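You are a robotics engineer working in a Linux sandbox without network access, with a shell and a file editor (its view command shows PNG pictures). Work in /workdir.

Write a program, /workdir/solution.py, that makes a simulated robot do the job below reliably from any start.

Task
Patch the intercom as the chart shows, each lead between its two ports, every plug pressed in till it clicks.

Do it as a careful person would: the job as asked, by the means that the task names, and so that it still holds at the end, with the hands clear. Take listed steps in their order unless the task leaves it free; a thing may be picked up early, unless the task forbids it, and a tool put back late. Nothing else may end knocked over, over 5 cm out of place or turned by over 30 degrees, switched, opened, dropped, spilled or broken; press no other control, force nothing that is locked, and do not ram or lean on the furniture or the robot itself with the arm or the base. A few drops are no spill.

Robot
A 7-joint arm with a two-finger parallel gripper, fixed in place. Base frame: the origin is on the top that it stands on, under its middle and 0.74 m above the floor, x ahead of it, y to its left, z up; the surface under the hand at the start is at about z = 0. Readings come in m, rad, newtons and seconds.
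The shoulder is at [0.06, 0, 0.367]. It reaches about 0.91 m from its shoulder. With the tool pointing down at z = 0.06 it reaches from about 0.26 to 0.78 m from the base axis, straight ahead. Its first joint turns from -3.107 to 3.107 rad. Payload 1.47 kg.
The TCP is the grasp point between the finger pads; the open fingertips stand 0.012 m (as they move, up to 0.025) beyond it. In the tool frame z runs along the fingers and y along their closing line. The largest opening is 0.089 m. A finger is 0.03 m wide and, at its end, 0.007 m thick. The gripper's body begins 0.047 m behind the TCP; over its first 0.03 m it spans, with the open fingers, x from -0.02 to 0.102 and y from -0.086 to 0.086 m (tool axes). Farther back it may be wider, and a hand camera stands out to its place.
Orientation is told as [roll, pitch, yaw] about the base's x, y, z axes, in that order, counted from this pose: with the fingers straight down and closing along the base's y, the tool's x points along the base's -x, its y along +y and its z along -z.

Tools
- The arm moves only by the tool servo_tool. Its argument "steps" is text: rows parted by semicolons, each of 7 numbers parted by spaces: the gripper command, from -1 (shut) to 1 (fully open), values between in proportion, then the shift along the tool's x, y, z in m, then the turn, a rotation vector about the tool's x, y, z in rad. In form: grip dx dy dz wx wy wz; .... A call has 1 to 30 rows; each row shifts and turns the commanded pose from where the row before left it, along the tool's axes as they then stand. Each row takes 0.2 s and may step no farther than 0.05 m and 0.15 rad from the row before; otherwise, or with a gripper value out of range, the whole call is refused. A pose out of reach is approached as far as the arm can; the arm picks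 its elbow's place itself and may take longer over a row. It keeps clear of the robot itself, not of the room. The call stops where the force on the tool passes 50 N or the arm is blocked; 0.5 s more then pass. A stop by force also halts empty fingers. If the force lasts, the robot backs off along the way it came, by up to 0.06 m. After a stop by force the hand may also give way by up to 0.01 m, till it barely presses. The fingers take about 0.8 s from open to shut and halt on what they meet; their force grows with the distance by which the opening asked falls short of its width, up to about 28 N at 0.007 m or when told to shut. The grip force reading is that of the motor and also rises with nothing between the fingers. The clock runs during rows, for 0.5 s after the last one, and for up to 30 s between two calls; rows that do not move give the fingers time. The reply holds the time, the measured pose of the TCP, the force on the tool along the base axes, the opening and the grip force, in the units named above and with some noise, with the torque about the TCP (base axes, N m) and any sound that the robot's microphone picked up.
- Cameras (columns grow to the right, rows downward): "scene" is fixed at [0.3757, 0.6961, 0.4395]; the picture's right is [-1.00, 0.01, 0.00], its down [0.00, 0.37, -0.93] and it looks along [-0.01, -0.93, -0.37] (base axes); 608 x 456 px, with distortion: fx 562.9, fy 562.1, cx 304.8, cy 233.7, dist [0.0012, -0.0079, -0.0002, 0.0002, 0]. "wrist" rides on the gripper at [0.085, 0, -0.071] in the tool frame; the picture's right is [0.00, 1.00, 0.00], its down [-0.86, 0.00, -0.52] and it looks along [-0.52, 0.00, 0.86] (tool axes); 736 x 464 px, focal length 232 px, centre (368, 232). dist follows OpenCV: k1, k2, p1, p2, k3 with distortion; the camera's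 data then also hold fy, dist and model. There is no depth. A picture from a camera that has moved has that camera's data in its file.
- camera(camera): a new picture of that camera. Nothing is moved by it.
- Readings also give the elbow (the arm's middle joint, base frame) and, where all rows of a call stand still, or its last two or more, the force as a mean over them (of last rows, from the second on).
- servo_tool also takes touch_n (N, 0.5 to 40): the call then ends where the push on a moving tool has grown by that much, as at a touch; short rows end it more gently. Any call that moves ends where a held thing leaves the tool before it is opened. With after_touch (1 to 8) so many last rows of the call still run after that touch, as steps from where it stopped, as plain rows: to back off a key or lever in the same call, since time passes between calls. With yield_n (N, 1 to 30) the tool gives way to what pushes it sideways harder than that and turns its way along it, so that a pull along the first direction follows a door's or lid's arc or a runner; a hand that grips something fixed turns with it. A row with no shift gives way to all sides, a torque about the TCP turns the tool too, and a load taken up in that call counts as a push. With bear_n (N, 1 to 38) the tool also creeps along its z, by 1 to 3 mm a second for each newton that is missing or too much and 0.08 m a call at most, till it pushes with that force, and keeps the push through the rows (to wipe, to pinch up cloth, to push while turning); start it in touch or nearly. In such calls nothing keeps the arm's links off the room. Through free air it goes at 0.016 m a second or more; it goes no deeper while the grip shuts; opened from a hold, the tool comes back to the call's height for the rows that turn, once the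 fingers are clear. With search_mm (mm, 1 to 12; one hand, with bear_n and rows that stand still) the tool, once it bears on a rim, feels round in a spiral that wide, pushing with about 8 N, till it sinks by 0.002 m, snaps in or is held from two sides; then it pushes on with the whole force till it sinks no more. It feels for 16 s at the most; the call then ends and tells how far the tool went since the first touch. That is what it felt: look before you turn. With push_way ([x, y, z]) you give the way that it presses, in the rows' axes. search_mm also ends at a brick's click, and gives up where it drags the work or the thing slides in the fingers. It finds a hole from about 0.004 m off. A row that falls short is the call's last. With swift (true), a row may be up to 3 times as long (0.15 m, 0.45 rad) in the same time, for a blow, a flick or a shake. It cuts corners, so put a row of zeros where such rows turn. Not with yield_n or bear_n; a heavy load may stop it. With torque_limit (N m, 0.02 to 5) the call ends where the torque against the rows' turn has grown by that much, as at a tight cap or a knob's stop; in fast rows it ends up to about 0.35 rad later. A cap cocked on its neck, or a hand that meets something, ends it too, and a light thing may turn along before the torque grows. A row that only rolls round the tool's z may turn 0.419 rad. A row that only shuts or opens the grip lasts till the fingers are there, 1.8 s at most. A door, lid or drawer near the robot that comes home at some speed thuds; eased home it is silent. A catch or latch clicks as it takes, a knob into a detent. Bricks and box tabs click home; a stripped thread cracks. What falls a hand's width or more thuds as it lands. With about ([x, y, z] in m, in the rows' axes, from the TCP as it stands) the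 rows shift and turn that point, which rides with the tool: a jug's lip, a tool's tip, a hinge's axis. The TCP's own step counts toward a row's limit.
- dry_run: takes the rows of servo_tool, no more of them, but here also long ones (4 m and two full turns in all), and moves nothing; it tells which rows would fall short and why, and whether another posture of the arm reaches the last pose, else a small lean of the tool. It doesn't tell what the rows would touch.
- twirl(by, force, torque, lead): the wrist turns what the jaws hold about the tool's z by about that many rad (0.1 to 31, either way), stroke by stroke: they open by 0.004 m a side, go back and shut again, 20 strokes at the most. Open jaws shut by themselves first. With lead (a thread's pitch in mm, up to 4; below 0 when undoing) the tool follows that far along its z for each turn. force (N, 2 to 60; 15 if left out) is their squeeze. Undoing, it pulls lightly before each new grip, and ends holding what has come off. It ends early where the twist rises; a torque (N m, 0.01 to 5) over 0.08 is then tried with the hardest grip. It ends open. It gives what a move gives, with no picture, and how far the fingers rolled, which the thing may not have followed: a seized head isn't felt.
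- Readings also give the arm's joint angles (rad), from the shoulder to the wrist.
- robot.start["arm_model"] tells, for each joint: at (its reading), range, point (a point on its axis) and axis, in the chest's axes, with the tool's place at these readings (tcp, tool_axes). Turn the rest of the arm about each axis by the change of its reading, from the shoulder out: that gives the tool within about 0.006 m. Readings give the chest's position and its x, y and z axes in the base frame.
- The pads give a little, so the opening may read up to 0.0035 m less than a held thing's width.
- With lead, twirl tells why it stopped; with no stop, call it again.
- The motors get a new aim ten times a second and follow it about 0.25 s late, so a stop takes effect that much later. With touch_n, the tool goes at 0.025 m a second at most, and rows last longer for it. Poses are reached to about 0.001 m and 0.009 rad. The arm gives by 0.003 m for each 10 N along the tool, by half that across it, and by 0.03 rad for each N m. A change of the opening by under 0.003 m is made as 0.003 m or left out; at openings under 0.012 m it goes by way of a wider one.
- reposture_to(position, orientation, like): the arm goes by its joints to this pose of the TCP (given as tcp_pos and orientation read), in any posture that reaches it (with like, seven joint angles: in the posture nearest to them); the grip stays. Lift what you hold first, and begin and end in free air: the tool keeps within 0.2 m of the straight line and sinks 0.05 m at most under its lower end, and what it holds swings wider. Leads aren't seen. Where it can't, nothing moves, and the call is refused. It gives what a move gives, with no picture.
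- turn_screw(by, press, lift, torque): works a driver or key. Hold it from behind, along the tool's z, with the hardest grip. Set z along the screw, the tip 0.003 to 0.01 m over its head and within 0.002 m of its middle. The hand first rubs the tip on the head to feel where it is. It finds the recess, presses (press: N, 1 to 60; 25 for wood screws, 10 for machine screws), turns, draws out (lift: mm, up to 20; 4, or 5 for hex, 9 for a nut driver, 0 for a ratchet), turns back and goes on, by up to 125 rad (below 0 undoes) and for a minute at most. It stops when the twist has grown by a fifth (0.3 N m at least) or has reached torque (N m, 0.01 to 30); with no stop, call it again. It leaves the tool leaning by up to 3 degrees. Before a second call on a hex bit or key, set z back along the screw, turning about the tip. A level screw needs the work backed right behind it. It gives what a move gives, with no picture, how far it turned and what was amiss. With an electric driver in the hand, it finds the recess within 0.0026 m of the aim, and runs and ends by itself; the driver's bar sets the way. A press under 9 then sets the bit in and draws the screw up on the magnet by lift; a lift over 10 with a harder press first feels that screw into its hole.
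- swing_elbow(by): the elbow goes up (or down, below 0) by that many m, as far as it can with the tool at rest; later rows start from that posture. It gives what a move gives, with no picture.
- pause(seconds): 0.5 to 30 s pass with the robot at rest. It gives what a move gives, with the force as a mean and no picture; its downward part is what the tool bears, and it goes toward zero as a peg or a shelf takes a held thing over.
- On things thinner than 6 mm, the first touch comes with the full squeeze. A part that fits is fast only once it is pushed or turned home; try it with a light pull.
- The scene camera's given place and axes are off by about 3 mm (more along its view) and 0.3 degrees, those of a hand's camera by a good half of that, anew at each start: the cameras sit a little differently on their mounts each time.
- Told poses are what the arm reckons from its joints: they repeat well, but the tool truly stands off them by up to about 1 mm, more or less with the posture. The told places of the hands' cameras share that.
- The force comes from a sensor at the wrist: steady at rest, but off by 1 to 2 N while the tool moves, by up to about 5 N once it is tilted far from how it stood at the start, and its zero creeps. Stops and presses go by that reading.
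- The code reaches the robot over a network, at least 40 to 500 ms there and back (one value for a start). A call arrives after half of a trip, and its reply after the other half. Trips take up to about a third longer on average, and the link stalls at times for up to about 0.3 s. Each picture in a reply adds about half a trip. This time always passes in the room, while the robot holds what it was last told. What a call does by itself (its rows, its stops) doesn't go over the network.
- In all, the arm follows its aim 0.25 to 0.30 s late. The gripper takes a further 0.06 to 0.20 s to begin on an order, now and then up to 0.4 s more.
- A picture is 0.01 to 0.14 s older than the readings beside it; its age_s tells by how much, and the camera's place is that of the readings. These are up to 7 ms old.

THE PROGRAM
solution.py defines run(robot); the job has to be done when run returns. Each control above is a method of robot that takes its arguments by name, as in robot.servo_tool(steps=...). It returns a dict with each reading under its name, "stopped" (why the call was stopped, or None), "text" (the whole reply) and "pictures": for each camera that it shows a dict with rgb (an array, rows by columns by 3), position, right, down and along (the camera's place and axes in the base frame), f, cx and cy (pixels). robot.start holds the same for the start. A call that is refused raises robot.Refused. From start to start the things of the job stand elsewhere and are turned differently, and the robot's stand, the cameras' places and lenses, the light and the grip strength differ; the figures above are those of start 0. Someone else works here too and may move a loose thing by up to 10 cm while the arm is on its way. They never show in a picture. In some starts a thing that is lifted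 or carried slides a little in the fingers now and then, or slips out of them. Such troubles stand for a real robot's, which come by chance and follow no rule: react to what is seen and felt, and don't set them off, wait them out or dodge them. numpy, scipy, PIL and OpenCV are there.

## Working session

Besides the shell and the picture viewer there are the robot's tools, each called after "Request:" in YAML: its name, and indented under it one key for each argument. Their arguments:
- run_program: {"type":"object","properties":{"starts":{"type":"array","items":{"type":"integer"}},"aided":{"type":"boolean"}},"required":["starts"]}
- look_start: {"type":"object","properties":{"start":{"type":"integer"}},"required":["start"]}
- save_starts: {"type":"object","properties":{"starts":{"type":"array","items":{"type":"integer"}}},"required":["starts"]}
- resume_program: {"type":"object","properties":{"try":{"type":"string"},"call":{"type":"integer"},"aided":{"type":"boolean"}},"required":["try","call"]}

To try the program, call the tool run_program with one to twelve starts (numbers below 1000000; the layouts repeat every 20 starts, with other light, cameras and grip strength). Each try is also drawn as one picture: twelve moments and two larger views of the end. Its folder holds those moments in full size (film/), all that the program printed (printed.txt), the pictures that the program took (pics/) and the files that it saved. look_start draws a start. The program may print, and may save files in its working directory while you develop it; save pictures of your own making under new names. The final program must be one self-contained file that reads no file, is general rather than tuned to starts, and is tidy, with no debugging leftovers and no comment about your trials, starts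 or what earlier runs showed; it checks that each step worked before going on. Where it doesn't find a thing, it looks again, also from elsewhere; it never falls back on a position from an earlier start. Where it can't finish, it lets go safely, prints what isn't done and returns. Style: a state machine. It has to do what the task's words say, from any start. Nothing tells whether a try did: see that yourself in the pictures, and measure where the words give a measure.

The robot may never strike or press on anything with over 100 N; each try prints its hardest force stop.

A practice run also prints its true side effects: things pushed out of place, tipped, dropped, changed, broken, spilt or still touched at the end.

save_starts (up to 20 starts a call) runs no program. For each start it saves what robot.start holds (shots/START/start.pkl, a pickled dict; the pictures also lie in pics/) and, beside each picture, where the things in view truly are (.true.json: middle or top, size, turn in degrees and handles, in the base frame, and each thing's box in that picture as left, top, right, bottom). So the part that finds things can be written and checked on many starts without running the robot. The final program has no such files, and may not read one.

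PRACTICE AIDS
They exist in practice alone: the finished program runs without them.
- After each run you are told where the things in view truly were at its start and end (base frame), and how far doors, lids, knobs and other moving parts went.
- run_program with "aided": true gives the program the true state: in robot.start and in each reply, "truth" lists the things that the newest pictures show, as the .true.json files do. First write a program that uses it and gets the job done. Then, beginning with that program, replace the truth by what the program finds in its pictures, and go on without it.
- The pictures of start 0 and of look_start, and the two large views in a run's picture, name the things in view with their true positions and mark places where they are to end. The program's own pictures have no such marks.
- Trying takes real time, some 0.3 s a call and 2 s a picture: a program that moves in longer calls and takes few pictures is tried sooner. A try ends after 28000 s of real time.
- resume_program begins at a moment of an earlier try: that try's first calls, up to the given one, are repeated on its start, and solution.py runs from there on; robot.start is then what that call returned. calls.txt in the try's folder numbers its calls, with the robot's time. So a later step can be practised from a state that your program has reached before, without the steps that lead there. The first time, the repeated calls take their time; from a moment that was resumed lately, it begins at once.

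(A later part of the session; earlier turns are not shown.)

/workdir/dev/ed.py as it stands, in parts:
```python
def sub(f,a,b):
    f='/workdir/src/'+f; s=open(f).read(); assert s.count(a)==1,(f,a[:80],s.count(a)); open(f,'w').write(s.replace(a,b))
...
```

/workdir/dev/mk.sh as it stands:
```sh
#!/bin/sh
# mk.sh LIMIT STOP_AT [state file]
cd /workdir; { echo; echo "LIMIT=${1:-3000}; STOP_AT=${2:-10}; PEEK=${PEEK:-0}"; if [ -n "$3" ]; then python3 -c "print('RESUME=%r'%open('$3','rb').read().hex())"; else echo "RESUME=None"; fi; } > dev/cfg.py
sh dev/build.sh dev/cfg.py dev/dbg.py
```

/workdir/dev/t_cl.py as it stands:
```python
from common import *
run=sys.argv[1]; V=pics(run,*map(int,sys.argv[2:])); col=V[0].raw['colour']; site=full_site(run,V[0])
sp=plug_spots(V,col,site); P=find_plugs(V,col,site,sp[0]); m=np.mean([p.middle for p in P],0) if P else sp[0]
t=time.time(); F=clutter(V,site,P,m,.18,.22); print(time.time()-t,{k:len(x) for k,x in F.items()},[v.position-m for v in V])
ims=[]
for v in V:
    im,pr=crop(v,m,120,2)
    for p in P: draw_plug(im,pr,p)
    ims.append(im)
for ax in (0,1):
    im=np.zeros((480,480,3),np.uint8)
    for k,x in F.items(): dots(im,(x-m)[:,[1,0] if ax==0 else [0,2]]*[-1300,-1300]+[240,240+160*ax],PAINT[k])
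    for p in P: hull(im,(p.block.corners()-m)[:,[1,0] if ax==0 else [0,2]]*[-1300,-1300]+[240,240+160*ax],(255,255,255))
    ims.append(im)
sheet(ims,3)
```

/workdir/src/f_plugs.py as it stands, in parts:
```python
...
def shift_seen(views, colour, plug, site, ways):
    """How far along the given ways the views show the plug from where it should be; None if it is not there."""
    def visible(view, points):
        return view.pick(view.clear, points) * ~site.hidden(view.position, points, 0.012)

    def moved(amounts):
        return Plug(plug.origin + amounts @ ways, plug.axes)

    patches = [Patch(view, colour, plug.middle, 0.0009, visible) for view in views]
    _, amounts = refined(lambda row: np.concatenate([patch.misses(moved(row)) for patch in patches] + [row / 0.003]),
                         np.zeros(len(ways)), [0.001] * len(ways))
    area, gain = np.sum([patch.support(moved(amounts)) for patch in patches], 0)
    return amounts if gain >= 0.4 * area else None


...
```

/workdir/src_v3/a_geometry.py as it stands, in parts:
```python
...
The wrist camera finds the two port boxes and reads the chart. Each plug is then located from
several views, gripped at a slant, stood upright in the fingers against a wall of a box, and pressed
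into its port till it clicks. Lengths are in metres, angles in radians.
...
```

View /workdir/dev/v.png

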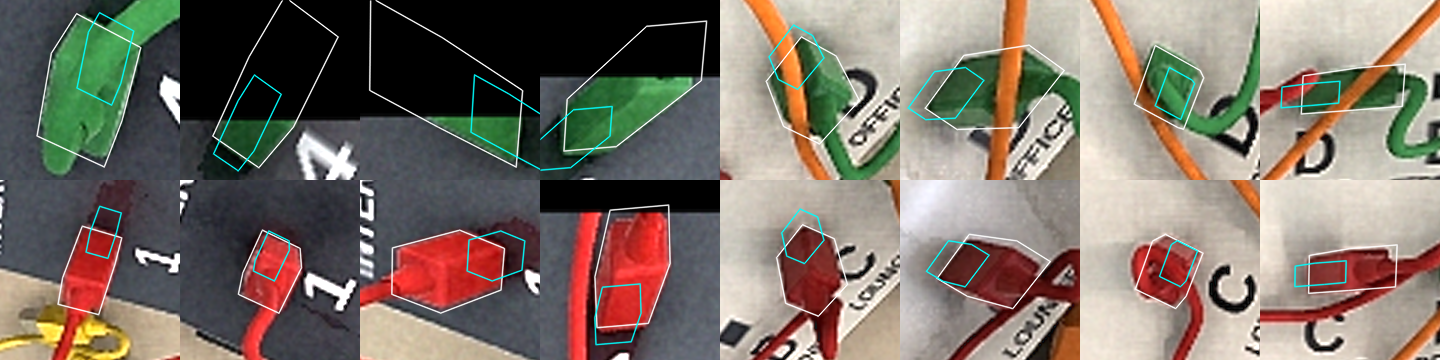

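```bash
cd /workdir && python3 - <<'EOF'
import sys; sys.path.insert(0,'/workdir/dev')
from ed import *
sub('f_plugs.py',"return amounts if gain >= 0.4 * area else None","return amounts if gain >= 0.05 * area else None")
sub('a_geometry.py',"several views, gripped at a slant, stood upright","several views, gripped from above, stood upright")
EOF
PEEK=1 sh dev/mk.sh 1300 10
```

```text
(no output)
```

Request:
run_program:
  starts: [4,1,9,17]
  aided: true

```text
start 4: the program ran to its end; ended at 766 s after 351 calls; force stops 0; side effects: ic orange lead a is still touched; ic orange lead is still touched; picture: runs/022_start4/film.png
truly, at the start (base frame, m): red patch lead middle [0.437, 0.109, 0.003]; red plug middle [0.332, 0.159, 0.007], turned -105.0 degrees; red plug middle [0.321, 0.118, 0.007], turned -105.0 degrees; blue patch lead middle [0.438, -0.399, 0.003]; blue plug middle [0.32, -0.407, 0.007], turned -57.0 degrees; blue plug middle [0.343, -0.442, 0.007], turned -57.0 degrees; yellow patch lead middle [0.338, 0.049, 0.003]; yellow plug middle [0.223, 0.067, 0.007], turned -89.0 degrees; yellow plug middle [0.224, 0.025, 0.007], turned -89.0 degrees; green patch lead middle [0.267, -0.588, 0.003]; green plug middle [0.178, -0.513, 0.007], turned -119.0 degrees; green plug middle [0.157, -0.55, 0.007], turned -119.0 degrees; orange patch lead middle [0.487, 0.282, 0.003]; orange plug middle [0.37, 0.284, 0.007], turned -81.0 degrees; orange plug middle [0.377, 0.243, 0.007], turned -81.0 degrees; patch chart middle [0.602, -0.238, 0.133], turned -86.0 degrees
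truly, at the end (base frame, m): red patch lead middle [0.344, -0.187, 0.104]; red plug middle [0.25, -0.199, 0.042], turned -90.0 degrees; red plug middle [0.39, -0.1, 0.068], turned -91.0 degrees; blue patch lead middle [0.438, -0.399, 0.003]; blue plug middle [0.32, -0.407, 0.007], turned -57.0 degrees; blue plug middle [0.343, -0.442, 0.007], turned -57.0 degrees; yellow patch lead middle [0.238, -0.149, 0.049]; yellow plug middle [0.334, -0.06, 0.012], turned 150.0 degrees; yellow plug middle [0.25, -0.1, 0.042], turned 90.0 degrees; green patch lead middle [0.267, -0.588, 0.003]; green plug middle [0.178, -0.513, 0.007], turned -119.0 degrees; green plug middle [0.157, -0.55, 0.007], turned -119.0 degrees; orange patch lead middle [0.33, -0.187, 0.067]; orange plug middle [0.249, -0.149, 0.042], turned 90.0 degrees; patch chart middle [0.602, -0.238, 0.133], turned -86.0 degrees
BMCCCC Y0:fgssblwlwlwpR Y1:f Y1:f Y1:f Y1:f R1:fgssblwlwlwpR R0:fgssblwplwlwpR O0:fgssblwlwlwlwpR | seated 3 t 766 real 1331 Counter({'snap': 4})

start 1: the program ran to its end; ended at 856 s after 397 calls; force stops 0; side effects: ic yellow lead b is still touched; picture: runs/022_start1/film.png
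truly, at the start (base frame, m): red patch lead middle [0.243, 0.538, 0.003]; red plug middle [0.126, 0.53, 0.007], turned -75.0 degrees; red plug middle [0.137, 0.489, 0.007], turned -75.0 degrees; blue patch lead middle [0.262, 0.087, 0.004]; blue plug middle [0.175, 0.072, 0.007], turned -52.0 degrees; yellow patch lead middle [0.45, 0.538, 0.003]; yellow plug middle [0.337, 0.506, 0.007], turned -64.0 degrees; yellow plug middle [0.355, 0.469, 0.007], turned -64.0 degrees; green patch lead middle [0.446, -0.074, 0.003]; green plug middle [0.326, -0.082, 0.007], turned -59.0 degrees; green plug middle [0.348, -0.118, 0.007], turned -59.0 degrees; orange patch lead middle [0.232, 0.647, 0.003]; orange plug middle [0.115, 0.636, 0.007], turned -74.0 degrees; orange plug middle [0.127, 0.596, 0.007], turned -74.0 degrees; patch chart middle [0.567, 0.161, 0.133], turned -92.0 degrees
truly, at the end (base frame, m): red patch lead middle [0.243, 0.538, 0.003]; red plug middle [0.126, 0.53, 0.007], turned -75.0 degrees; red plug middle [0.137, 0.489, 0.007], turned -75.0 degrees; blue patch lead middle [0.224, 0.229, 0.085]; blue plug middle [0.317, 0.217, 0.022], turned -172.0 degrees; blue plug middle [0.159, 0.244, 0.007], turned 87.0 degrees; yellow patch lead middle [0.271, 0.487, 0.103]; yellow plug middle [0.227, 0.409, 0.014], turned -22.0 degrees; yellow plug middle [0.283, 0.398, 0.062], turned 0.0 degrees; green patch lead middle [0.313, 0.238, 0.132]; green plug middle [0.25, 0.201, 0.042], turned 90.0 degrees; orange patch lead middle [0.232, 0.647, 0.003]; orange plug middle [0.115, 0.636, 0.007], turned -74.0 degrees; orange plug middle [0.127, 0.596, 0.007], turned -74.0 degrees; patch chart middle [0.567, 0.161, 0.133], turned -92.0 degrees
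BMBMC B0:fgssblwlwlwpR B1:fg B1:f B1:fg B1:fg G1:+ G0:fgssblwlwlwpR B1:fg B1:fg B1:UgmI Y0:fgss | seated 2 t 856 real 1384 Counter({'snap': 3, 'pop': 1})

start 9: the program ran to its end; ended at 702 s after 409 calls; force stops 1, the hardest at 50 N; side effects: ic red lead b is still touched; picture: runs/022_start9/film.png
truly, at the start (base frame, m): red patch lead middle [0.366, 0.204, 0.005]; red plug middle [0.248, 0.232, 0.007], turned -95.0 degrees; red plug middle [0.253, 0.18, 0.007], turned -90.0 degrees; blue patch lead middle [0.384, -0.334, 0.003]; blue plug middle [0.284, -0.287, 0.007], turned -78.0 degrees; blue plug middle [0.293, -0.329, 0.007], turned -78.0 degrees; yellow patch lead middle [0.366, 0.169, 0.005]; yellow plug middle [0.267, 0.103, 0.007], turned -48.0 degrees; yellow plug middle [0.3, 0.076, 0.007], turned -48.0 degrees; green patch lead middle [0.274, -0.362, 0.003]; green plug middle [0.182, -0.287, 0.007], turned -109.0 degrees; green plug middle [0.168, -0.327, 0.007], turned -109.0 degrees; orange patch lead middle [0.357, 0.279, 0.003]; orange plug middle [0.252, 0.331, 0.007], turned -106.0 degrees; orange plug middle [0.241, 0.291, 0.007], turned -106.0 degrees; patch chart middle [0.521, -0.177, 0.133], turned -80.0 degrees
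truly, at the end (base frame, m): red patch lead middle [0.359, 0.152, 0.088]; red plug middle [0.241, 0.228, 0.01], turned -114.0 degrees; red plug middle [0.34, 0.047, 0.09], turned 0.0 degrees; blue patch lead middle [0.384, -0.334, 0.003]; blue plug middle [0.284, -0.287, 0.007], turned -78.0 degrees; blue plug middle [0.293, -0.329, 0.007], turned -78.0 degrees; yellow patch lead middle [0.25, -0.074, 0.108]; yellow plug middle [0.2, -0.001, 0.042], turned -90.0 degrees; yellow plug middle [0.34, -0.099, 0.067], turned 90.0 degrees; green patch lead middle [0.274, -0.362, 0.003]; green plug middle [0.182, -0.287, 0.007], turned -109.0 degrees; green plug middle [0.168, -0.327, 0.007], turned -109.0 degrees; orange patch lead middle [0.357, 0.279, 0.003]; orange plug middle [0.252, 0.331, 0.007], turned -106.0 degrees; orange plug middle [0.241, 0.291, 0.007], turned -106.0 degrees; patch chart middle [0.521, -0.177, 0.133], turned -80.0 degrees
BMC Y0:+ Y1:fgssbllwplwlwpVld Y1:fgssblwlwplwlwlwlwpVld Y1:fgssblwlwpR R1:fgss | seated 2 t 702 real 1331 Counter({'snap': 2})

start 17: the program ran to its end; ended at 801 s after 427 calls; force stops 0; side effects: ic yellow lead is still touched; picture: runs/022_start17/film.png
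truly, at the start (base frame, m): red patch lead middle [0.165, 0.327, 0.003]; red plug middle [0.055, 0.366, 0.007], turned -99.0 degrees; red plug middle [0.048, 0.324, 0.007], turned -99.0 degrees; blue patch lead middle [0.383, -0.123, 0.003]; blue plug middle [0.27, -0.119, 0.007], turned -66.0 degrees; blue plug middle [0.287, -0.157, 0.007], turned -66.0 degrees; yellow patch lead middle [0.39, 0.349, 0.003]; yellow plug middle [0.287, 0.294, 0.007], turned -51.0 degrees; yellow plug middle [0.313, 0.261, 0.007], turned -51.0 degrees; green patch lead middle [0.345, -0.269, 0.003]; orange patch lead middle [0.312, 0.508, 0.003]; orange plug middle [0.203, 0.55, 0.007], turned -101.0 degrees; orange plug middle [0.196, 0.508, 0.007], turned -101.0 degrees; patch chart middle [0.525, 0.082, 0.133], turned -85.0 degrees
truly, at the end (base frame, m): red patch lead middle [0.165, 0.327, 0.003]; red plug middle [0.055, 0.366, 0.007], turned -99.0 degrees; red plug middle [0.048, 0.324, 0.007], turned -99.0 degrees; blue patch lead middle [0.317, -0.057, 0.054]; blue plug middle [0.2, 0.0, 0.043], turned -90.0 degrees; blue plug middle [0.372, -0.207, 0.007], turned 31.0 degrees; yellow patch lead middle [0.269, 0.172, 0.152]; yellow plug middle [0.2, 0.2, 0.042], turned 89.0 degrees; yellow plug middle [0.34, 0.101, 0.068], turned 90.0 degrees; green patch lead middle [0.278, 0.107, 0.086]; green plug middle [0.2, 0.05, 0.042], turned -90.0 degrees; green plug middle [0.34, 0.05, 0.068], turned 90.0 degrees; orange patch lead middle [0.312, 0.508, 0.003]; orange plug middle [0.203, 0.55, 0.007], turned -101.0 degrees; orange plug middle [0.196, 0.508, 0.007], turned -101.0 degrees; patch chart middle [0.525, 0.082, 0.133], turned -85.0 degrees
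BMC B0:+ B1:fgm B1:fgm B1:fg B1:f B1:fgm B1:fgm G0:+ G1:+ Y0:fgssbllwpR Y1:fgssblwlwlwpR | seated 5 t 801 real 1314 Counter({'snap': 5})
```

```bash
cd /workdir && cat dev/lg.py dev/why.py; for r in 4 1 9 17; do echo "#### $r"; grep -E "^==|held|wall|turned|grasps|cable|plug |shift|no route|REFUSED" runs/022_start$r/log.txt | grep -vE "== (CHOOSE|SWEEP|FEEL_LID|BRING|PRESS|RELEASE|STAND_UP|FIND_B|MEAS|READ)" | cut -c1-190 > /tmp/l$r.txt; done; cat /tmp/l4.txt
```

```text
import sys,re,glob
# lg.py run from_call to_call [v]
d=glob.glob(f'/workdir/runs/{sys.argv[1]}')[0]; a=int(sys.argv[2]) if len(sys.argv)>2 else 0; b=int(sys.argv[3]) if len(sys.argv)>3 else 1e9; v=len(sys.argv)>4
call=0; out=''; nr=0; pics=[]
for l in open(d+'/log.txt'):
    l=l.rstrip(); m=re.search(r'#(\d+) ',l) or re.search(r' call (\d+)',l)
    if m: call=int(m.group(1))
    if not a<=call<=b: continue
    l=re.sub(r'np\.float\d\d|array|, dtype=float32','',l); l=re.sub(r'\s+',' ',l).replace('[ ','[').replace(' ]',']')
    l=l.replace('the force on the tool changed by as much as was asked','TOUCH').replace('stopped in row','row').replace('it sank and bears again, or is held from two sides','SANK').replace("'touch_n': ",'T').replace('servo_ ','')
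    l=re.sub(r'; the? ?c?o?m?m?.*?( snap| thud| click|$)',r'\1',l)
    if 'no route' in l: nr+=1; last=l; continue
    if nr: print('  ',last,'x',nr); nr=0
    if l.startswith(' pic'): 
        pics.append(l[5:8]); continue
    if l.startswith('== CHOOSE'): continue
    if l.startswith(' #') and not v and not ('row' in l or 'thud' in l): continue
    print((('['+','.join(pics)+']') if pics else '')+l[:230]); pics=[]
import sys,re,glob
# why.py RUNPREFIX : one line for each attempt that did not end in R
for d in sorted(glob.glob(f'/workdir/runs/{sys.argv[1]}*')):
    print(d[-11:]); A=[]; 
    for l in open(d+'/log.txt'):
        m=re.match(r'== (\w+) (\w+) \((\d), (\d)\) call (\d+)',l)
        if m and m[1] in('FIND_PLUG','UNPLUG'): A.append([f'{m[2][0].upper()}{m[3]}@{m[5]}',[]])
        if A: A[-1][1].append(l.rstrip())
    for name,L in A:
        T='\n'.join(L)
        if '== RELEASE' in T and 'pop' not in T: continue
        o=[]
        for l in L:
            l=re.sub(r'\s+',' ',l).replace('[ ','[').replace(' ]',']')
            if m:=re.match(r'== (\w+)',l): 
                if m[1] not in('FIND_PLUG','CHOOSE'): o.append(m[1][:4])
            elif m:=re.match(r' plug (\[.*?\]) nose (\[.*?\]) x.up (\S+) err \[.*?\] (\d+)deg',l): o.append(f'{m[1]}n{m[2]}r{m[3]}'+(f'ERR{m[4]}' if int(m[4])>12 else ''))
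            elif 'no plug' in l: o.append('noplug')
            elif m:=re.match(r' (grasps|shifting) (\d+) \[\(?([\d.]*)',l): o.append(f'{m[1][0]}{m[2]}/{m[3][:3]}')
            elif 'REFUSED' in l: o.append('REF')
            elif 'no route' in l: o.append('nr')
            elif 'shift None' in l: o.append('gone')
            elif m:=re.match(r" #(\d+) .*?(\{'touch_n': 5\})? ?\[.*F (\[.*?\]) w (\S+) .*(stopped|left)",l):
                if m[2] or 'repost' in l or 'left' in l: o.append(f'#{m[1]}'+('left' if 'left' in l else 'T'))
            if ' pop' in l: o.append('POP')
        s=' '.join(o); s=re.sub(r'( nr)+',' nr',s); s=re.sub(r'( REF)+',' REF',s); s=re.sub(r'(noplug )+','noplug ',s)
        print(' ',name,s.replace('0.','.')[:260])
#### 4
#### 1
#### 9
#### 17
== FIND_PLUG yellow (0, 0) call 25 t 60 real 66
   plug [0.224 0.067 0.007] nose [-1.   -0.02  0.  ] x.up 0.0 err [-0.7  0.2  0. ] 0deg
   plug [0.225 0.026 0.007] nose [-1.   -0.02  0.  ] x.up 0.0 err [-0.9  0.7  0. ] 0deg
   grasps 38 [(0.29, -1.02, [10.0, 17.0], 0.03, True), (0.32, -1.27, [3.0, 19.0], 0.03, True)]
   grasps 35 [(0.28, -1.02, [10.0, 17.0], 0.03, True), (0.31, -1.27, [3.0, 19.0], 0.03, True)]
== GRASP yellow (0, 0) call 32 t 72 real 81
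   shift [-0.3  0.4]
   held [10.3 16.8] -1.02 seen [10.7 16.5] -1.02 true pv [ 9.5  1.  16.9] sl -1.04 tiperr [ 1.1 -1.   0.3]
   wall [ 0.353 -0.064  0.045] grip [11.1 16.6] -1.02 goal -0.1
   turned -0.11
   held [11.1 16.6] -0.11 seen [11.1 16.6] -0.11 true pv [ 9.3  1.3 17.5] sl -0.09 tiperr [ 1.1 -1.5 -0.9]
      #82 servo_ t188 n3 {'bear_n': 12, 'search_mm': 4} [ 0.266 -0.1    0.072] F [-0.3  0.1  0.8] w 0.0159 J 0.1 -0.3 2.9 stopped in row 3: it sank and bears again, or is held from two sides
== FIND_PLUG yellow (1, 2) call 95 t 210 real 318
   plug [ 0.322 -0.062  0.017] nose [ 0.65  0.62 -0.44] x.up 0.25 err [-1.5  0.9  0.9] 7deg
   grasps 0 []
   cable 0 []
== FIND_PLUG yellow (1, 2) call 103 t 223 real 335
   plug [ 0.322 -0.062  0.017] nose [ 0.64  0.61 -0.46] x.up 0.26 err [-1.4  1.4  1.1] 7deg
   grasps 0 []
   cable 0 []
== FIND_PLUG yellow (1, 2) call 109 t 234 real 351
   plug [ 0.322 -0.062  0.017] nose [ 0.65  0.6  -0.47] x.up 0.24 err [-1.6  1.   0.6] 6deg
   grasps 0 []
   cable 0 []
== FIND_PLUG yellow (1, 2) call 115 t 248 real 367
   plug [ 0.322 -0.061  0.018] nose [ 0.64  0.62 -0.45] x.up 0.82 err [-1.7  1.9  1.8] 7deg
   grasps 0 []
   cable 0 []
== FIND_PLUG red (1, 0) call 121 t 261 real 387
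   plug [0.322 0.118 0.007] nose [-0.98  0.2   0.  ] x.up 0.0 err [-1.1 -0.4  0. ] 0deg
   plug [0.333 0.158 0.007] nose [-0.97  0.25  0.  ] x.up 0.0 err [-1.  -0.6  0. ] 0deg
   grasps 27 [(0.3, -1.02, [10.0, 17.0], 0.03, True), (0.34, -1.27, [3.0, 19.0], 0.03, True)]
   grasps 27 [(0.3, -1.02, [10.0, 17.0], 0.03, True), (0.34, -1.27, [3.0, 19.0], 0.03, True)]
== GRASP red (1, 0) call 127 t 277 real 404
   shift [0.4 0.1]
   held [ 9.7 16.9] -1.02 seen [10.6 16.4] -1.02 true pv [ 9.6  0.9 16.6] sl -1.02 tiperr [ 0.  -0.5  0.2]
   wall [ 0.39  -0.064  0.045] grip [11.  16.4] -1.02 goal -0.04
   turned -0.05
   held [11.  16.4] -0.05 seen [11.  16.4] -0.05 true pv [ 9.   0.9 16.9] sl -0.02 tiperr [ 1.  -1.  -0.5]
== FIND_PLUG red (0, 2) call 186 t 399 real 600
   plug [0.386 0.064 0.008] nose [-0.52  0.85 -0.  ] x.up 1.0 err [-5.8 -2.4  0. ] 30deg
   grasps 39 [(0.26, -1.27, [3.0, 17.0], 0.03, False), (0.27, -1.57, [-6.0, 17.0], 0.03, False)]
== GRASP red (0, 2) call 193 t 411 real 613
   shift [ 0.7 -0.1]
   held [ 2.4 17.1] -1.27 seen [ 2.4 17.1] -1.27 true pv [-6.1  7.9 18.7] sl -0.16 tiperr [-21.1  22.3  -2.4]
   wall [ 0.408 -0.064  0.045] grip [ 2.1 17.1] -1.27 goal -0.04
   turned -0.07
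   held [ 2.1 17.1] -0.07 seen [ 2.1 17.1] -0.07 true pv [ 5.2  2.9 17.9] sl -0.02 tiperr [-4.7  5.2  0.3]
      #234 servo_ t510 n3 {'bear_n': 12, 'search_mm': 4} [ 0.25  -0.205  0.074] F [-0.3 -0.9  1. ] w 0.0141 J -0.0 0.2 -2.6 stopped in row 3: it sank and bears again, or is held from two sid
      #263 servo_ t566 n3 {'bear_n': 12, 'search_mm': 4} [ 0.25  -0.205  0.073] F [-0.6 -1.   1. ] w 0.0141 J -0.0 0.2 -2.6 stopped in row 3: it sank and bears again, or is held from two sid
== FIND_PLUG orange (0, 1) call 275 t 586 real 897
   plug [0.371 0.284 0.007] nose [-0.99 -0.17  0.  ] x.up 0.0 err [-0.5 -0.5  0. ] 1deg
   plug [0.378 0.243 0.007] nose [-0.99 -0.17  0.  ] x.up 0.0 err [-1.  -0.8  0. ] 1deg
   grasps 59 [(0.03, -1.57, [-6.0, 17.0], 0.03, True), (0.13, 1.57, [6.0, 17.0], 0.03, True)]
   grasps 61 [(0.13, -1.57, [-6.0, 17.0], 0.03, True), (0.24, 1.57, [6.0, 17.0], 0.03, True)]
== GRASP orange (0, 1) call 283 t 601 real 916
   shift [0.1 0. ]
   held [-6.  17.5] -1.57 seen [-6.5 17.5] -1.57 true pv [-7.1 -0.7 17.4] sl -1.61 tiperr [1.1 0.7 1.4]
   wall [ 0.205 -0.214  0.02 ] grip [-5.9 17.8] -1.57 goal -0.1
   turned -0.14
   held [-5.9 17.8] -0.14 seen None true pv [-2.8 -1.  20.3] sl -0.27 tiperr [ 1.1  1.1 -2. ]
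      #344 servo_ t755 n3 {'bear_n': 12, 'search_mm': 4} [ 0.253 -0.147  0.077] F [ 0.  -2.3 -3.5] w 0.0163 J 0.2 -0.4 2.9 stopped in row 3: it sank and bears again, or is held from two side
```

```bash
cd /workdir && python3 dev/why.py 022; for r in 1 9 17; do echo "## $r"; grep -E "held|wall|turned" runs/022_start$r/log.txt | sed 's/  */ /g' | cut -c1-150; done; cd dev; python3 t_cl.py 022_start4 20 21 22
```

```text
/022_start1
  B1@107 [.316 .124 .009]n[-.64 -.74 .18]r-.1 g0/ GRAS
  B1@125 [.316 .124 .009]n[-.66 -.74 .16]r.08 g0/
  B1@133 [.316 .124 .009]n[-.65 -.74 .15]r.07 g0/ GRAS
  B1@148 [.316 .124 .009]n[-.64 -.75 .16]r-.01 g0/ GRAS
  B1@298 [.316 .12 .009]n[-.67 -.73 .17]r-.07 g0/ GRAS
  B1@316 [.316 .12 .009]n[-.65 -.73 .19]r-.02 g0/ GRAS
  B1@334 UNPL g27/.1 GRAS POP MOVE INSP
  Y0@359 [.358 .471 .007]n[-.9 -.44 .]r.0 [.339 .508 .007]n[-.9 -.44 .]r.0 g59/.0 g53/.0 GRAS STAN STAN
022_start17
  B1@71 [.236 -.043 .012]n[-.95 -.02 -.32]r.01 g0/ GRAS MOVE
  B1@90 [.229 -.045 .012]n[-.98 -.12 -.18]r.0 g0/ GRAS MOVE
  B1@109 [.23 -.046 .009]n[-.98 -.17 -.13]r.99 g0/ GRAS
  B1@127 [.23 -.045 .009]n[-.98 -.16 -.13]r-.09 g0/
  B1@136 [.23 -.046 .01]n[-.98 -.17 -.12]r-.03 g0/ GRAS MOVE
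  B1@154 [.222 -.054 .013]n[-.92 -.28 -.28]r-.43 g0/ GRAS MOVE
/022_start4
  Y1@95 [.322 -.062 .017]n[.65 .62 -.44]r.25 g0/
  Y1@103 [.322 -.062 .017]n[.64 .61 -.46]r.26 g0/
  Y1@109 [.322 -.062 .017]n[.65 .6 -.47]r.24 g0/
  Y1@115 [.322 -.061 .018]n[.64 .62 -.45]r.82 g0/
/022_start9
  Y1@73 [.305 .079 .022]n[.12 .73 -.67]r.73ERR63 g73/.3 GRAS STAN STAN BRIN FEEL FEEL SWEE PRES FEEL SWEE FEEL SWEE PRES SHOV FEEL PUT_
  Y1@183 [.333 -.079 .062]n[.78 -.63 .]r-.04ERR41 g42/.0 GRAS STAN STAN BRIN FEEL SWEE FEEL SWEE PRES FEEL SWEE FEEL SWEE FEEL SWEE FEEL SWEE PRES SHOV #299T FEEL PUT_
  R1@377 [.255 .18 .007]n[-1. . .]r.0 [.25 .232 .007]n[-1. .04 .]r.0 g25/.3 g56/.5 GRAS STAN STAN
## 1
 held [10.2 22.6] -1.02 seen [ 7.3 24.4] -1.02 true pv [ 9.3 -0.5 23.7] sl -1.10 tiperr [2.5 0.9 1.1]
 wall [0.206 0.312 0.02 ] grip [ 8.6 24.4] -1.01 goal -0.04
 turned -0.06
 held [ 8.6 24.4] -0.06 seen [ 8.6 24.4] -0.06 true pv [12.7 0.4 24.5] sl -0.18 tiperr [-0.3 -0.7 0.1]
 held [10.9 16.8] -1.02 seen [10.1 17.3] -1.02 true pv [10.7 0.6 17.4] sl -1.08 tiperr [ 1.3 -0.7 0.9]
 wall [0.371 0.116 0.045] grip [10.6 17.3] -1.02 goal -0.04
 turned -0.06
 held [10.6 17.3] -0.06 seen None true pv [11.2 -0.1 15.5] sl -0.07 tiperr [-0.3 0.2 1.8]
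 held [ 2.6 16.9] -1.04 seen None true pv [ 2. 0.1 16.9] sl -0.96 tiperr [-1. 0.1 -2. ]
 wall [0.34 0.159 0.045] grip [ 4.7 16.9] -1.03 goal -0.04
 turned -0.1
 held [ 4.7 16.9] -0.1 seen [ 4.7 16.9] -0.10 true pv [ 4.7 0. 19.4] sl -0.09 tiperr [-0.3 -0.3 -2.5]
 #284 servo_ t613 n3 {'bear_n': 12, 'search_mm': 4} [0.261 0.201 0.075] F [0. 0.5 1.3] w 0.016 J 0.1 0.2 -2.6 stopped in row 3: it sank and bears agai
 held [-5.2 16.2] -1.57 seen [-4.7 16.2] -1.57 true pv [-6.2 -0.6 16.8] sl -1.63 tiperr [1.2 0.9 1.2]
 wall [0.283 0.386 0.02 ] grip [-4.7 16.2] -1.57 goal -0.04
 turned -0.06
 held [-4.7 16.2] -0.06 seen None true pv [-4.1 0.4 20. ] sl -0.13 tiperr [ 1.7 -0.4 -3.8]
## 9
 held [10.3 17.6] -1.02 seen [12.4 16.3] -1.02 true pv [ 8.8 -0.2 18.4] sl -1.02 tiperr [ 1.4 0.4 -0.8]
 wall [0.303 0.035 0.045] grip [10.4 16.6] -1.02 goal 0.4
 turned 0.37
 held [10.4 16.6] 0.37 seen [10.4 16.6] 0.37 true pv [10.1 -0.3 18. ] sl 0.39 tiperr [-0.3 0.5 -1.2]
 #65 servo_ t114 n3 {'bear_n': 12, 'search_mm': 4} [ 0.193 -0. 0.075] F [ 0.2 -0.1 0.6] w 0.016 J -0.2 -0.0 0.0 stopped in row 3: it sank and bears ag
 held [ 8.8 16.8] 1.13 seen [10.6 17.6] 1.13 true pv [15.9 8.3 25. ] sl 0.12 tiperr [21.3 23.5 -0.1]
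 wall [0.359 0.035 0.045] grip [ 9.6 17.6] 1.13 goal 0.04
 turned 0.06
 held [ 9.6 17.6] 0.06 seen None true pv [ 5.9 -2.6 24.3] sl 0.01 tiperr [ 5. -5.4 -5.6]
 #157 servo_ t279 n3 {'bear_n': 12, 'search_mm': 4} [ 0.339 -0.089 0.099] F [ 0. -0.8 0.4] w 0.0141 J -0.1 0.1 1.2 stopped in row 3: it sank and bears
 held [ 6. 16.9] 1.57 seen [ 9. 16.9] 1.57 true pv [15.8 -8.1 14.6] sl 0.44 tiperr [ 18.5 -22.1 -7.5]
 wall [0.34 0.035 0.045] grip [ 8. 17.3] 1.57 goal 0.04
 turned 0.05
 held [ 8. 17.3] 0.05 seen [ 8. 17.3] 0.05 true pv [ 7.3 -0.6 18.9] sl 0.01 tiperr [ 2. -2.2 -1.4]
 #235 servo_ t408 n3 {'bear_n': 12, 'search_mm': 4} [ 0.339 -0.093 0.101] F [-0.3 0.3 0.1] w 0.0141 J -0.3 0.2 1.0 stopped in row 3: it sank and bears
 #278 servo_ t483 n3 {'bear_n': 12, 'search_mm': 4} [ 0.34 -0.092 0.096] F [-0.1 0.1 0.3] w 0.0141 J -0.3 0.3 1.0 stopped in row 3: it sank and bears 
 held [ 5.8 16.3] 1.49 seen [ 9.3 16.6] 1.49 true pv [15.4 7.5 16. ] sl 0.38 tiperr [19.3 22.8 -6.8]
 wall [0.34 0.035 0.045] grip [ 7.3 17.3] 1.49 goal 0.04
 turned 0.06
 held [ 7.3 17.3] 0.06 seen [ 7.3 17.3] 0.06 true pv [ 6.9 0.6 19.9] sl 0.01 tiperr [ 2. 3.2 -2.2]
 #373 servo_ t638 n3 {'bear_n': 12, 'search_mm': 4} [ 0.339 -0.099 0.095] F [-0.6 0. -1. ] w 0.0141 J -0.3 0.3 1.0 stopped in row 3: it sank and bears
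 held [10.2 16.9] -1.02 seen [11.4 16.1] -1.02 true pv [ 9.7 0.3 16.2] sl -1.01 tiperr [ 0.3 -0.4 0.5]
 wall [0.34 0.035 0.045] grip [11.6 16.1] -1.02 goal -0.04
 turned -0.07
 held [11.6 16.1] -0.07 seen [11.6 16.1] -0.07 true pv [ 9.7 0.7 16.1] sl -0.03 tiperr [ 0.6 -0.7 0. ]
## 17
 held [10.2 17.4] -1.02 seen [14.1 15.1] -1.02 true pv [10.8 0.1 17.2] sl -1.03 tiperr [-0.4 -0.2 0.4]
 wall [ 0.303 -0.035 0.045] grip [11.4 15.4] -1.02 goal 0.4
 turned 0.36
 held [11.4 15.4] 0.36 seen [11.4 15.4] 0.36 true pv [10.4 -0. 15.7] sl 0.39 tiperr [0.1 0. 0.1]
 held [10.2 17.2] -1.02 seen None true pv [11.1 0.1 16.5] sl -1.03 tiperr [-0.8 -0.2 0.8]
 wall [ 0.377 -0.035 0.045] grip [12.4 16.9] -1.02 goal 0.4
 turned 0.36
 held [12.4 16.9] 0.36 seen None true pv [ 9.6 0.1 15.6] sl 0.40 tiperr [ 1.6 -0.2 1.9]
 #226 servo_ t451 n3 {'bear_n': 12, 'search_mm': 4} [0.192 0.049 0.073] F [0. 0.9 0.3] w 0.016 J 0.0 0.2 0.1 stopped in row 3: it sank and bears again
 held [-2.4 16.8] 1.06 seen [-1.5 17.2] 1.06 true pv [-2.1 0.3 16.3] sl 1.01 tiperr [ 0.8 -0.7 -1.1]
 wall [ 0.377 -0.035 0.045] grip [-5. 17.3] 1.06 goal 0.04
 turned 0.06
 held [-5. 17.3] 0.06 seen [-5. 17.3] 0.06 true pv [-3.2 0.1 19.2] sl 0.04 tiperr [-1.2 0. -1.9]
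 held [-5.8 16.3] -1.57 seen [-4.3 16.3] -1.57 true pv [-6.1 -0. 15.7] sl -1.57 tiperr [0.3 0. 0.6]
 wall [0.303 0.235 0.045] grip [-5. 16.] -1.57 goal -0.1
 turned -0.12
 held [-5. 16.] -0.12 seen None true pv [-5. -0.4 19.6] sl -0.13 tiperr [ 0.4 0.7 -3.6]
 held [ 4.8 17.1] 1.59 seen [ 7.3 17. ] 1.59 true pv [13.4 -7.3 14.2] sl 0.51 tiperr [ 18.6 -22.4 -8.2]
 wall [0.321 0.235 0.045] grip [ 6.8 17.3] 1.59 goal 0.04
 turned 0.06
 held [ 6.8 17.3] 0.06 seen [ 6.8 17.3] 0.06 true pv [ 6.5 0.2 18.2] sl 0.03 tiperr [ 1.4 1.4 -0.9]
4.0120227336883545 {'red': 288, 'orange': 116, 'yellow': 69, 'green': 54, 'blue': 0} [array([-0.098, -0.071,  0.261]), array([0.   , 0.089, 0.191]), array([ 0.146, -0.002,  0.194])]
```

```bash
cd /workdir && grep -E "pic .*find_plug|== FIND_PLUG" runs/022_start4/log.txt | sed -n 5,9p
```

```text
== FIND_PLUG yellow (1, 2) call 95 t 210 real 318
      pic 020_find_plug_yellow
      pic 021_find_plug_yellow
      pic 022_find_plug_yellow
== FIND_PLUG yellow (1, 2) call 103 t 223 real 335
```

View /workdir/dev/v.png

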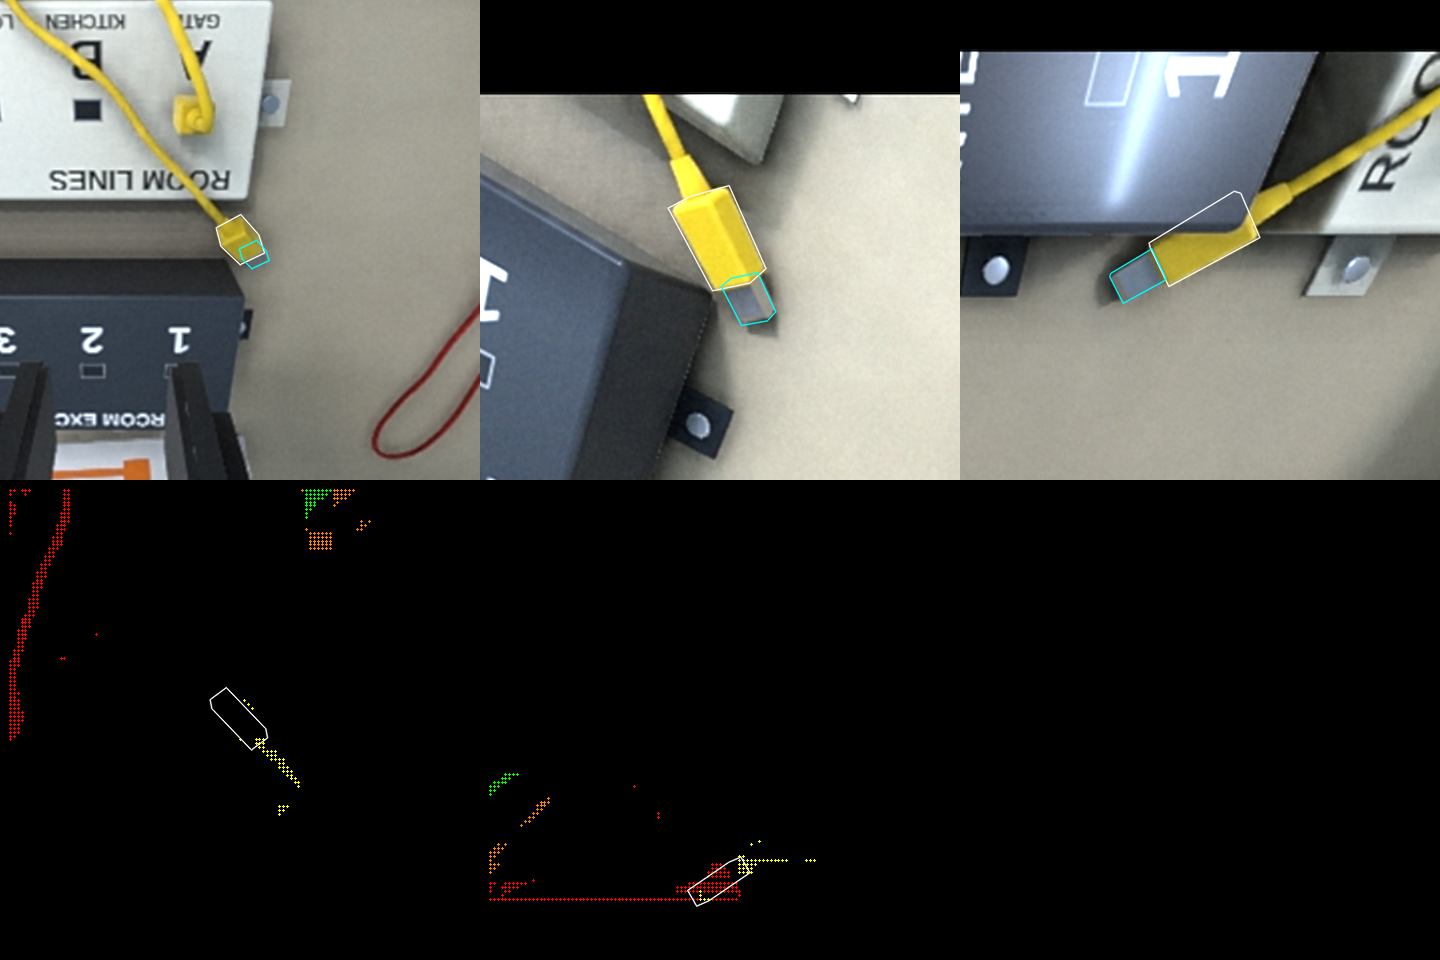

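```bash
cd /workdir && python3 dev/lg.py 022_start17 66 128 v | cut -c1-200; ls runs/022_start17/film | head -20
```

```text
 #66 t116 n3 [0.194 -0. 0.073] F [-1.4 3.1 13.9] w 0.016 J 0.1 0.0 -0.0
 #67 t117 n3 [0.194 0. 0.07] F [-0.3 -2.2 9.5] w 0.016 J 0.1 0.0 -0.0 snap
== RELEASE blue (0, 4) call 67 t 117 real 193
 #68 t118 n2 [0.194 0. 0.07] F [-0.9 -0.7 0.5] w 0.016 J 0.1 0.0 -0.0
 #69 t120 n1 [0.193 0.001 0.07] F [-1. 0.8 0.1] w 0.024 J 0.1 0.0 -0.0
 #70 t123 n2 {T5} [0.193 0.001 0.131] F [-1.2 0.7 0.1] w 0.024 J 0.1 0.1 -0.0
 #71 t124 n1 [0.193 0.001 0.131] F [-1.1 0.8 0.2] w 0.03 J 0.1 0.1 -0.0
== FIND_PLUG blue (1, 1) call 71 t 124 real 204
 #72 t128 n3 {T5} [0.193 0.001 0.211] F [-0.9 0.5 0.2] w 0.03 J 0.1 0.0 -0.0
 #73 repost t130 n1 [0.345 -0.119 0.201] F [-0.8 0.6 0.4] w 0.03 J -0.0 -0.1 -0.3
[015] #75 repost t132 n1 [0.257 -0.16 0.146] F [-0.2 0. 0.6] w 0.03 J -0.1 0.4 -1.5
 #76 repost t134 n1 [0.158 -0.18 0.106] F [0.7 0.1 0.1] w 0.03 J -0.1 0.8 -2.7
[016] #78 repost t136 n1 [0.284 -0.118 0.178] F [-0.4 0.5 0.2] w 0.03 J -0.0 -0.0 -2.0
[017] plug [0.236 -0.043 0.012] nose [-0.95 -0.02 -0.32] x.up 0.01 err [-1. -0.7 -0.5] 3deg
 grasps 0 []
 cable 45 [(2.9, (0.057)), (3.0, (0.068))]
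== GRASP blue (1, 1) call 79 t 136 real 224
 #80 repost t145 n1 [0.357 -0.145 0.343] F [-0.1 0.1 0.3] w 0.03 J -0.0 -0.0 -0.8
 #81 repost t147 n1 [0.304 -0.079 0.203] F [-0.3 -0.1 0.9] w 0.03 J 0.0 0.2 0.4
 #82 t149 n4 [0.304 -0.078 0.123] F [-0.3 0.1 0.7] w 0.03 J 0.0 0.3 0.4
 #83 t153 n17 {T5} [0.298 -0.07 0.06] F [-0.3 0.3 0.7] w 0.026 J 0.0 0.4 0.2
 #84 t154 n1 [0.298 -0.07 0.06] F [-0.2 0.1 0.8] w 0.0032 J 0.0 0.4 0.2
 #85 t155 n1 [0.298 -0.07 0.063] F [-0.3 0.1 0.6] w 0.0032 J 0.0 0.4 0.2
 #86 t156 n3 {T5} [0.298 -0.07 0.078] F [-0.3 0.1 0.5] w 0.0032 J 0.0 0.4 0.3
== MOVE_LEAD blue (1, 1) call 86 t 156 real 246
 #87 t160 n13 {T3} [0.297 -0.069 0.028] F [-0.1 0.1 1.1] w 0.0032 J 0.1 0.5 0.2 row 13: TOUCH
 #88 t162 n1 [0.298 -0.069 0.029] F [0.2 0.4 2.1] w 0.0224 J 0.1 0.5 0.2
 #89 t164 n2 {T5} [0.297 -0.069 0.088] F [-0.5 0.3 0.6] w 0.0224 J 0.0 0.3 0.3
 #90 t166 n1 [0.298 -0.069 0.088] F [-0.3 0.3 0.5] w 0.0304 J 0.0 0.3 0.3
== FIND_PLUG blue (1, 1) call 90 t 166 real 265
 #91 t172 n5 {T5} [0.298 -0.068 0.218] F [-0.4 0.3 0.4] w 0.0304 J -0.0 0.2 0.5
 #92 repost t173 n1 [0.404 -0.071 0.205] F [-0.2 0.4 0.6] w 0.0304 J 0.1 0.2 0.6
[018] #94 repost t175 n1 [0.347 0.113 0.2] F [0. 0.4 0.2] w 0.0304 J 0.0 0.0 1.4
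[019] #96 repost t177 n1 [0.351 -0.051 0.21] F [0.2 0.3 0.] w 0.0304 J -0.0 -0.0 2.0
 #97 repost t178 n1 [0.272 -0.186 0.218] F [0. 0.4 0.1] w 0.0304 J 0.0 0.0 2.6
 #98 t180 n5 [0.272 -0.186 0.138] F [-0.2 0.4 0.1] w 0.0304 J 0.0 -0.0 2.6
[020] plug [0.229 -0.045 0.012] nose [-0.98 -0.12 -0.18] x.up 0.0 err [-0.7 -0.9 0.4] 3deg
 grasps 0 []
 cable 88 [(2.98, (0.066)), (3.0, (0.069))]
== GRASP blue (1, 1) call 99 t 180 real 286
 #100 repost t189 n1 [0.311 -0.076 0.245] F [-0.5 0.2 0.6] w 0.0304 J -0.0 0.1 0.3
 #101 t192 n7 [0.311 -0.076 0.115] F [-0.6 0.3 0.6] w 0.0304 J -0.0 0.2 0.2
 #102 t196 n17 {T5} [0.303 -0.069 0.051] F [-0.4 0.2 0.6] w 0.0264 J 0.0 0.3 0.2
 #103 t197 n1 [0.303 -0.069 0.051] F [-0.6 0.1 0.5] w 0.0032 J 0.0 0.3 0.1
 #104 t198 n1 [0.302 -0.069 0.055] F [-0.6 0.2 0.3] w 0.0032 J 0.0 0.3 0.1
 #105 t199 n3 {T5} [0.302 -0.069 0.069] F [-0.4 0.2 0.7] w 0.0032 J 0.0 0.2 0.2
== MOVE_LEAD blue (1, 1) call 105 t 199 real 310
 #106 t202 n11 {T3} [0.302 -0.07 0.029] F [-0.3 0.1 2.2] w 0.0032 J 0.0 0.3 0.1
 #107 t204 n1 [0.302 -0.069 0.029] F [-0.6 0.3 0.7] w 0.0224 J 0.0 0.3 0.1
 #108 t206 n2 {T5} [0.303 -0.069 0.088] F [-0.3 0.4 0.4] w 0.0224 J -0.0 0.2 0.2
 #109 t208 n1 [0.303 -0.069 0.088] F [-0.3 0.2 0.4] w 0.0304 J -0.0 0.2 0.2
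== FIND_PLUG blue (1, 1) call 109 t 208 real 327
 #110 t213 n5 {T5} [0.303 -0.069 0.218] F [-0.5 0.3 0.6] w 0.0304 J -0.0 0.1 0.3
 #111 repost t215 n1 [0.207 -0.189 0.186] F [-0.1 0.4 0.1] w 0.0304 J -0.0 -0.0 -0.2
[021] #113 repost t216 n1 [0.303 -0.094 0.194] F [-0.2 0.2 0.1] w 0.0304 J -0.0 -0.0 0.4
 #114 repost t218 n1 [0.34 0.048 0.201] F [-0.1 0.2 0.1] w 0.0304 J 0.0 0.0 0.9
[022] #116 repost t220 n1 [0.247 0.144 0.197] F [-0.3 0.6 -0.2] w 0.0304 J 0.0 -0.1 1.8
 #117 repost t222 n1 [0.161 0.17 0.212] F [0. 1. -0.8] w 0.0304 J 0.1 -0.3 2.7
[023] plug [0.23 -0.046 0.009] nose [-0.98 -0.17 -0.13] x.up 0.99 err [-0.7 -1. -0.9] 1deg
 grasps 0 []
 cable 96 [(2.66, (0.031)), (2.67, (0.032))]
== GRASP blue (1, 1) call 118 t 222 real 346
 #119 repost t228 n1 [0.25 0.089 0.203] F [-0.8 1. -0.1] w 0.0304 J 0.0 -0.1 1.5
 #120 repost t230 n1 [0.289 -0.048 0.199] F [-0.6 0.5 0.5] w 0.0304 J -0.0 0.1 0.2
 #121 t232 n3 [0.289 -0.049 0.148] F [-0.7 0.4 0.5] w 0.0304 J -0.0 0.1 0.2
 #122 t236 n17 {T5} [0.28 -0.043 0.085] F [-0.5 0.4 0.5] w 0.0184 J 0.0 0.2 0.1
 #123 t237 n1 [0.28 -0.043 0.085] F [-0.4 0.4 0.5] w 0.0 J 0.0 0.2 0.1
 #124 t238 n1 [0.28 -0.043 0.085] F [-0.5 0.4 0.5] w 0.018 J 0.0 0.2 0.1
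 #125 t239 n1 [0.28 -0.043 0.089] F [-0.5 0.3 0.3] w 0.018 J 0.0 0.2 0.1
 #126 t242 n3 {T5} [0.288 -0.049 0.148] F [-0.6 0.3 0.3] w 0.018 J -0.0 0.1 0.2
 #127 t243 n1 [0.288 -0.049 0.148] F [-0.7 0.3 0.3] w 0.03 J -0.0 0.1 0.2
== FIND_PLUG blue (1, 1) call 127 t 243 real 364
 #128 t246 n2 {T5} [0.289 -0.048 0.209] F [-0.9 0.3 0.6] w 0.03 J -0.0 0.1 0.2
00_0s.png
01_35s.png
02_77s.png
03_103s.png
04_130s.png
05_189s.png
06_242s.png
07_340s.png
08_427s.png
09_529s.png
10_733s.png
11_801s.png
```

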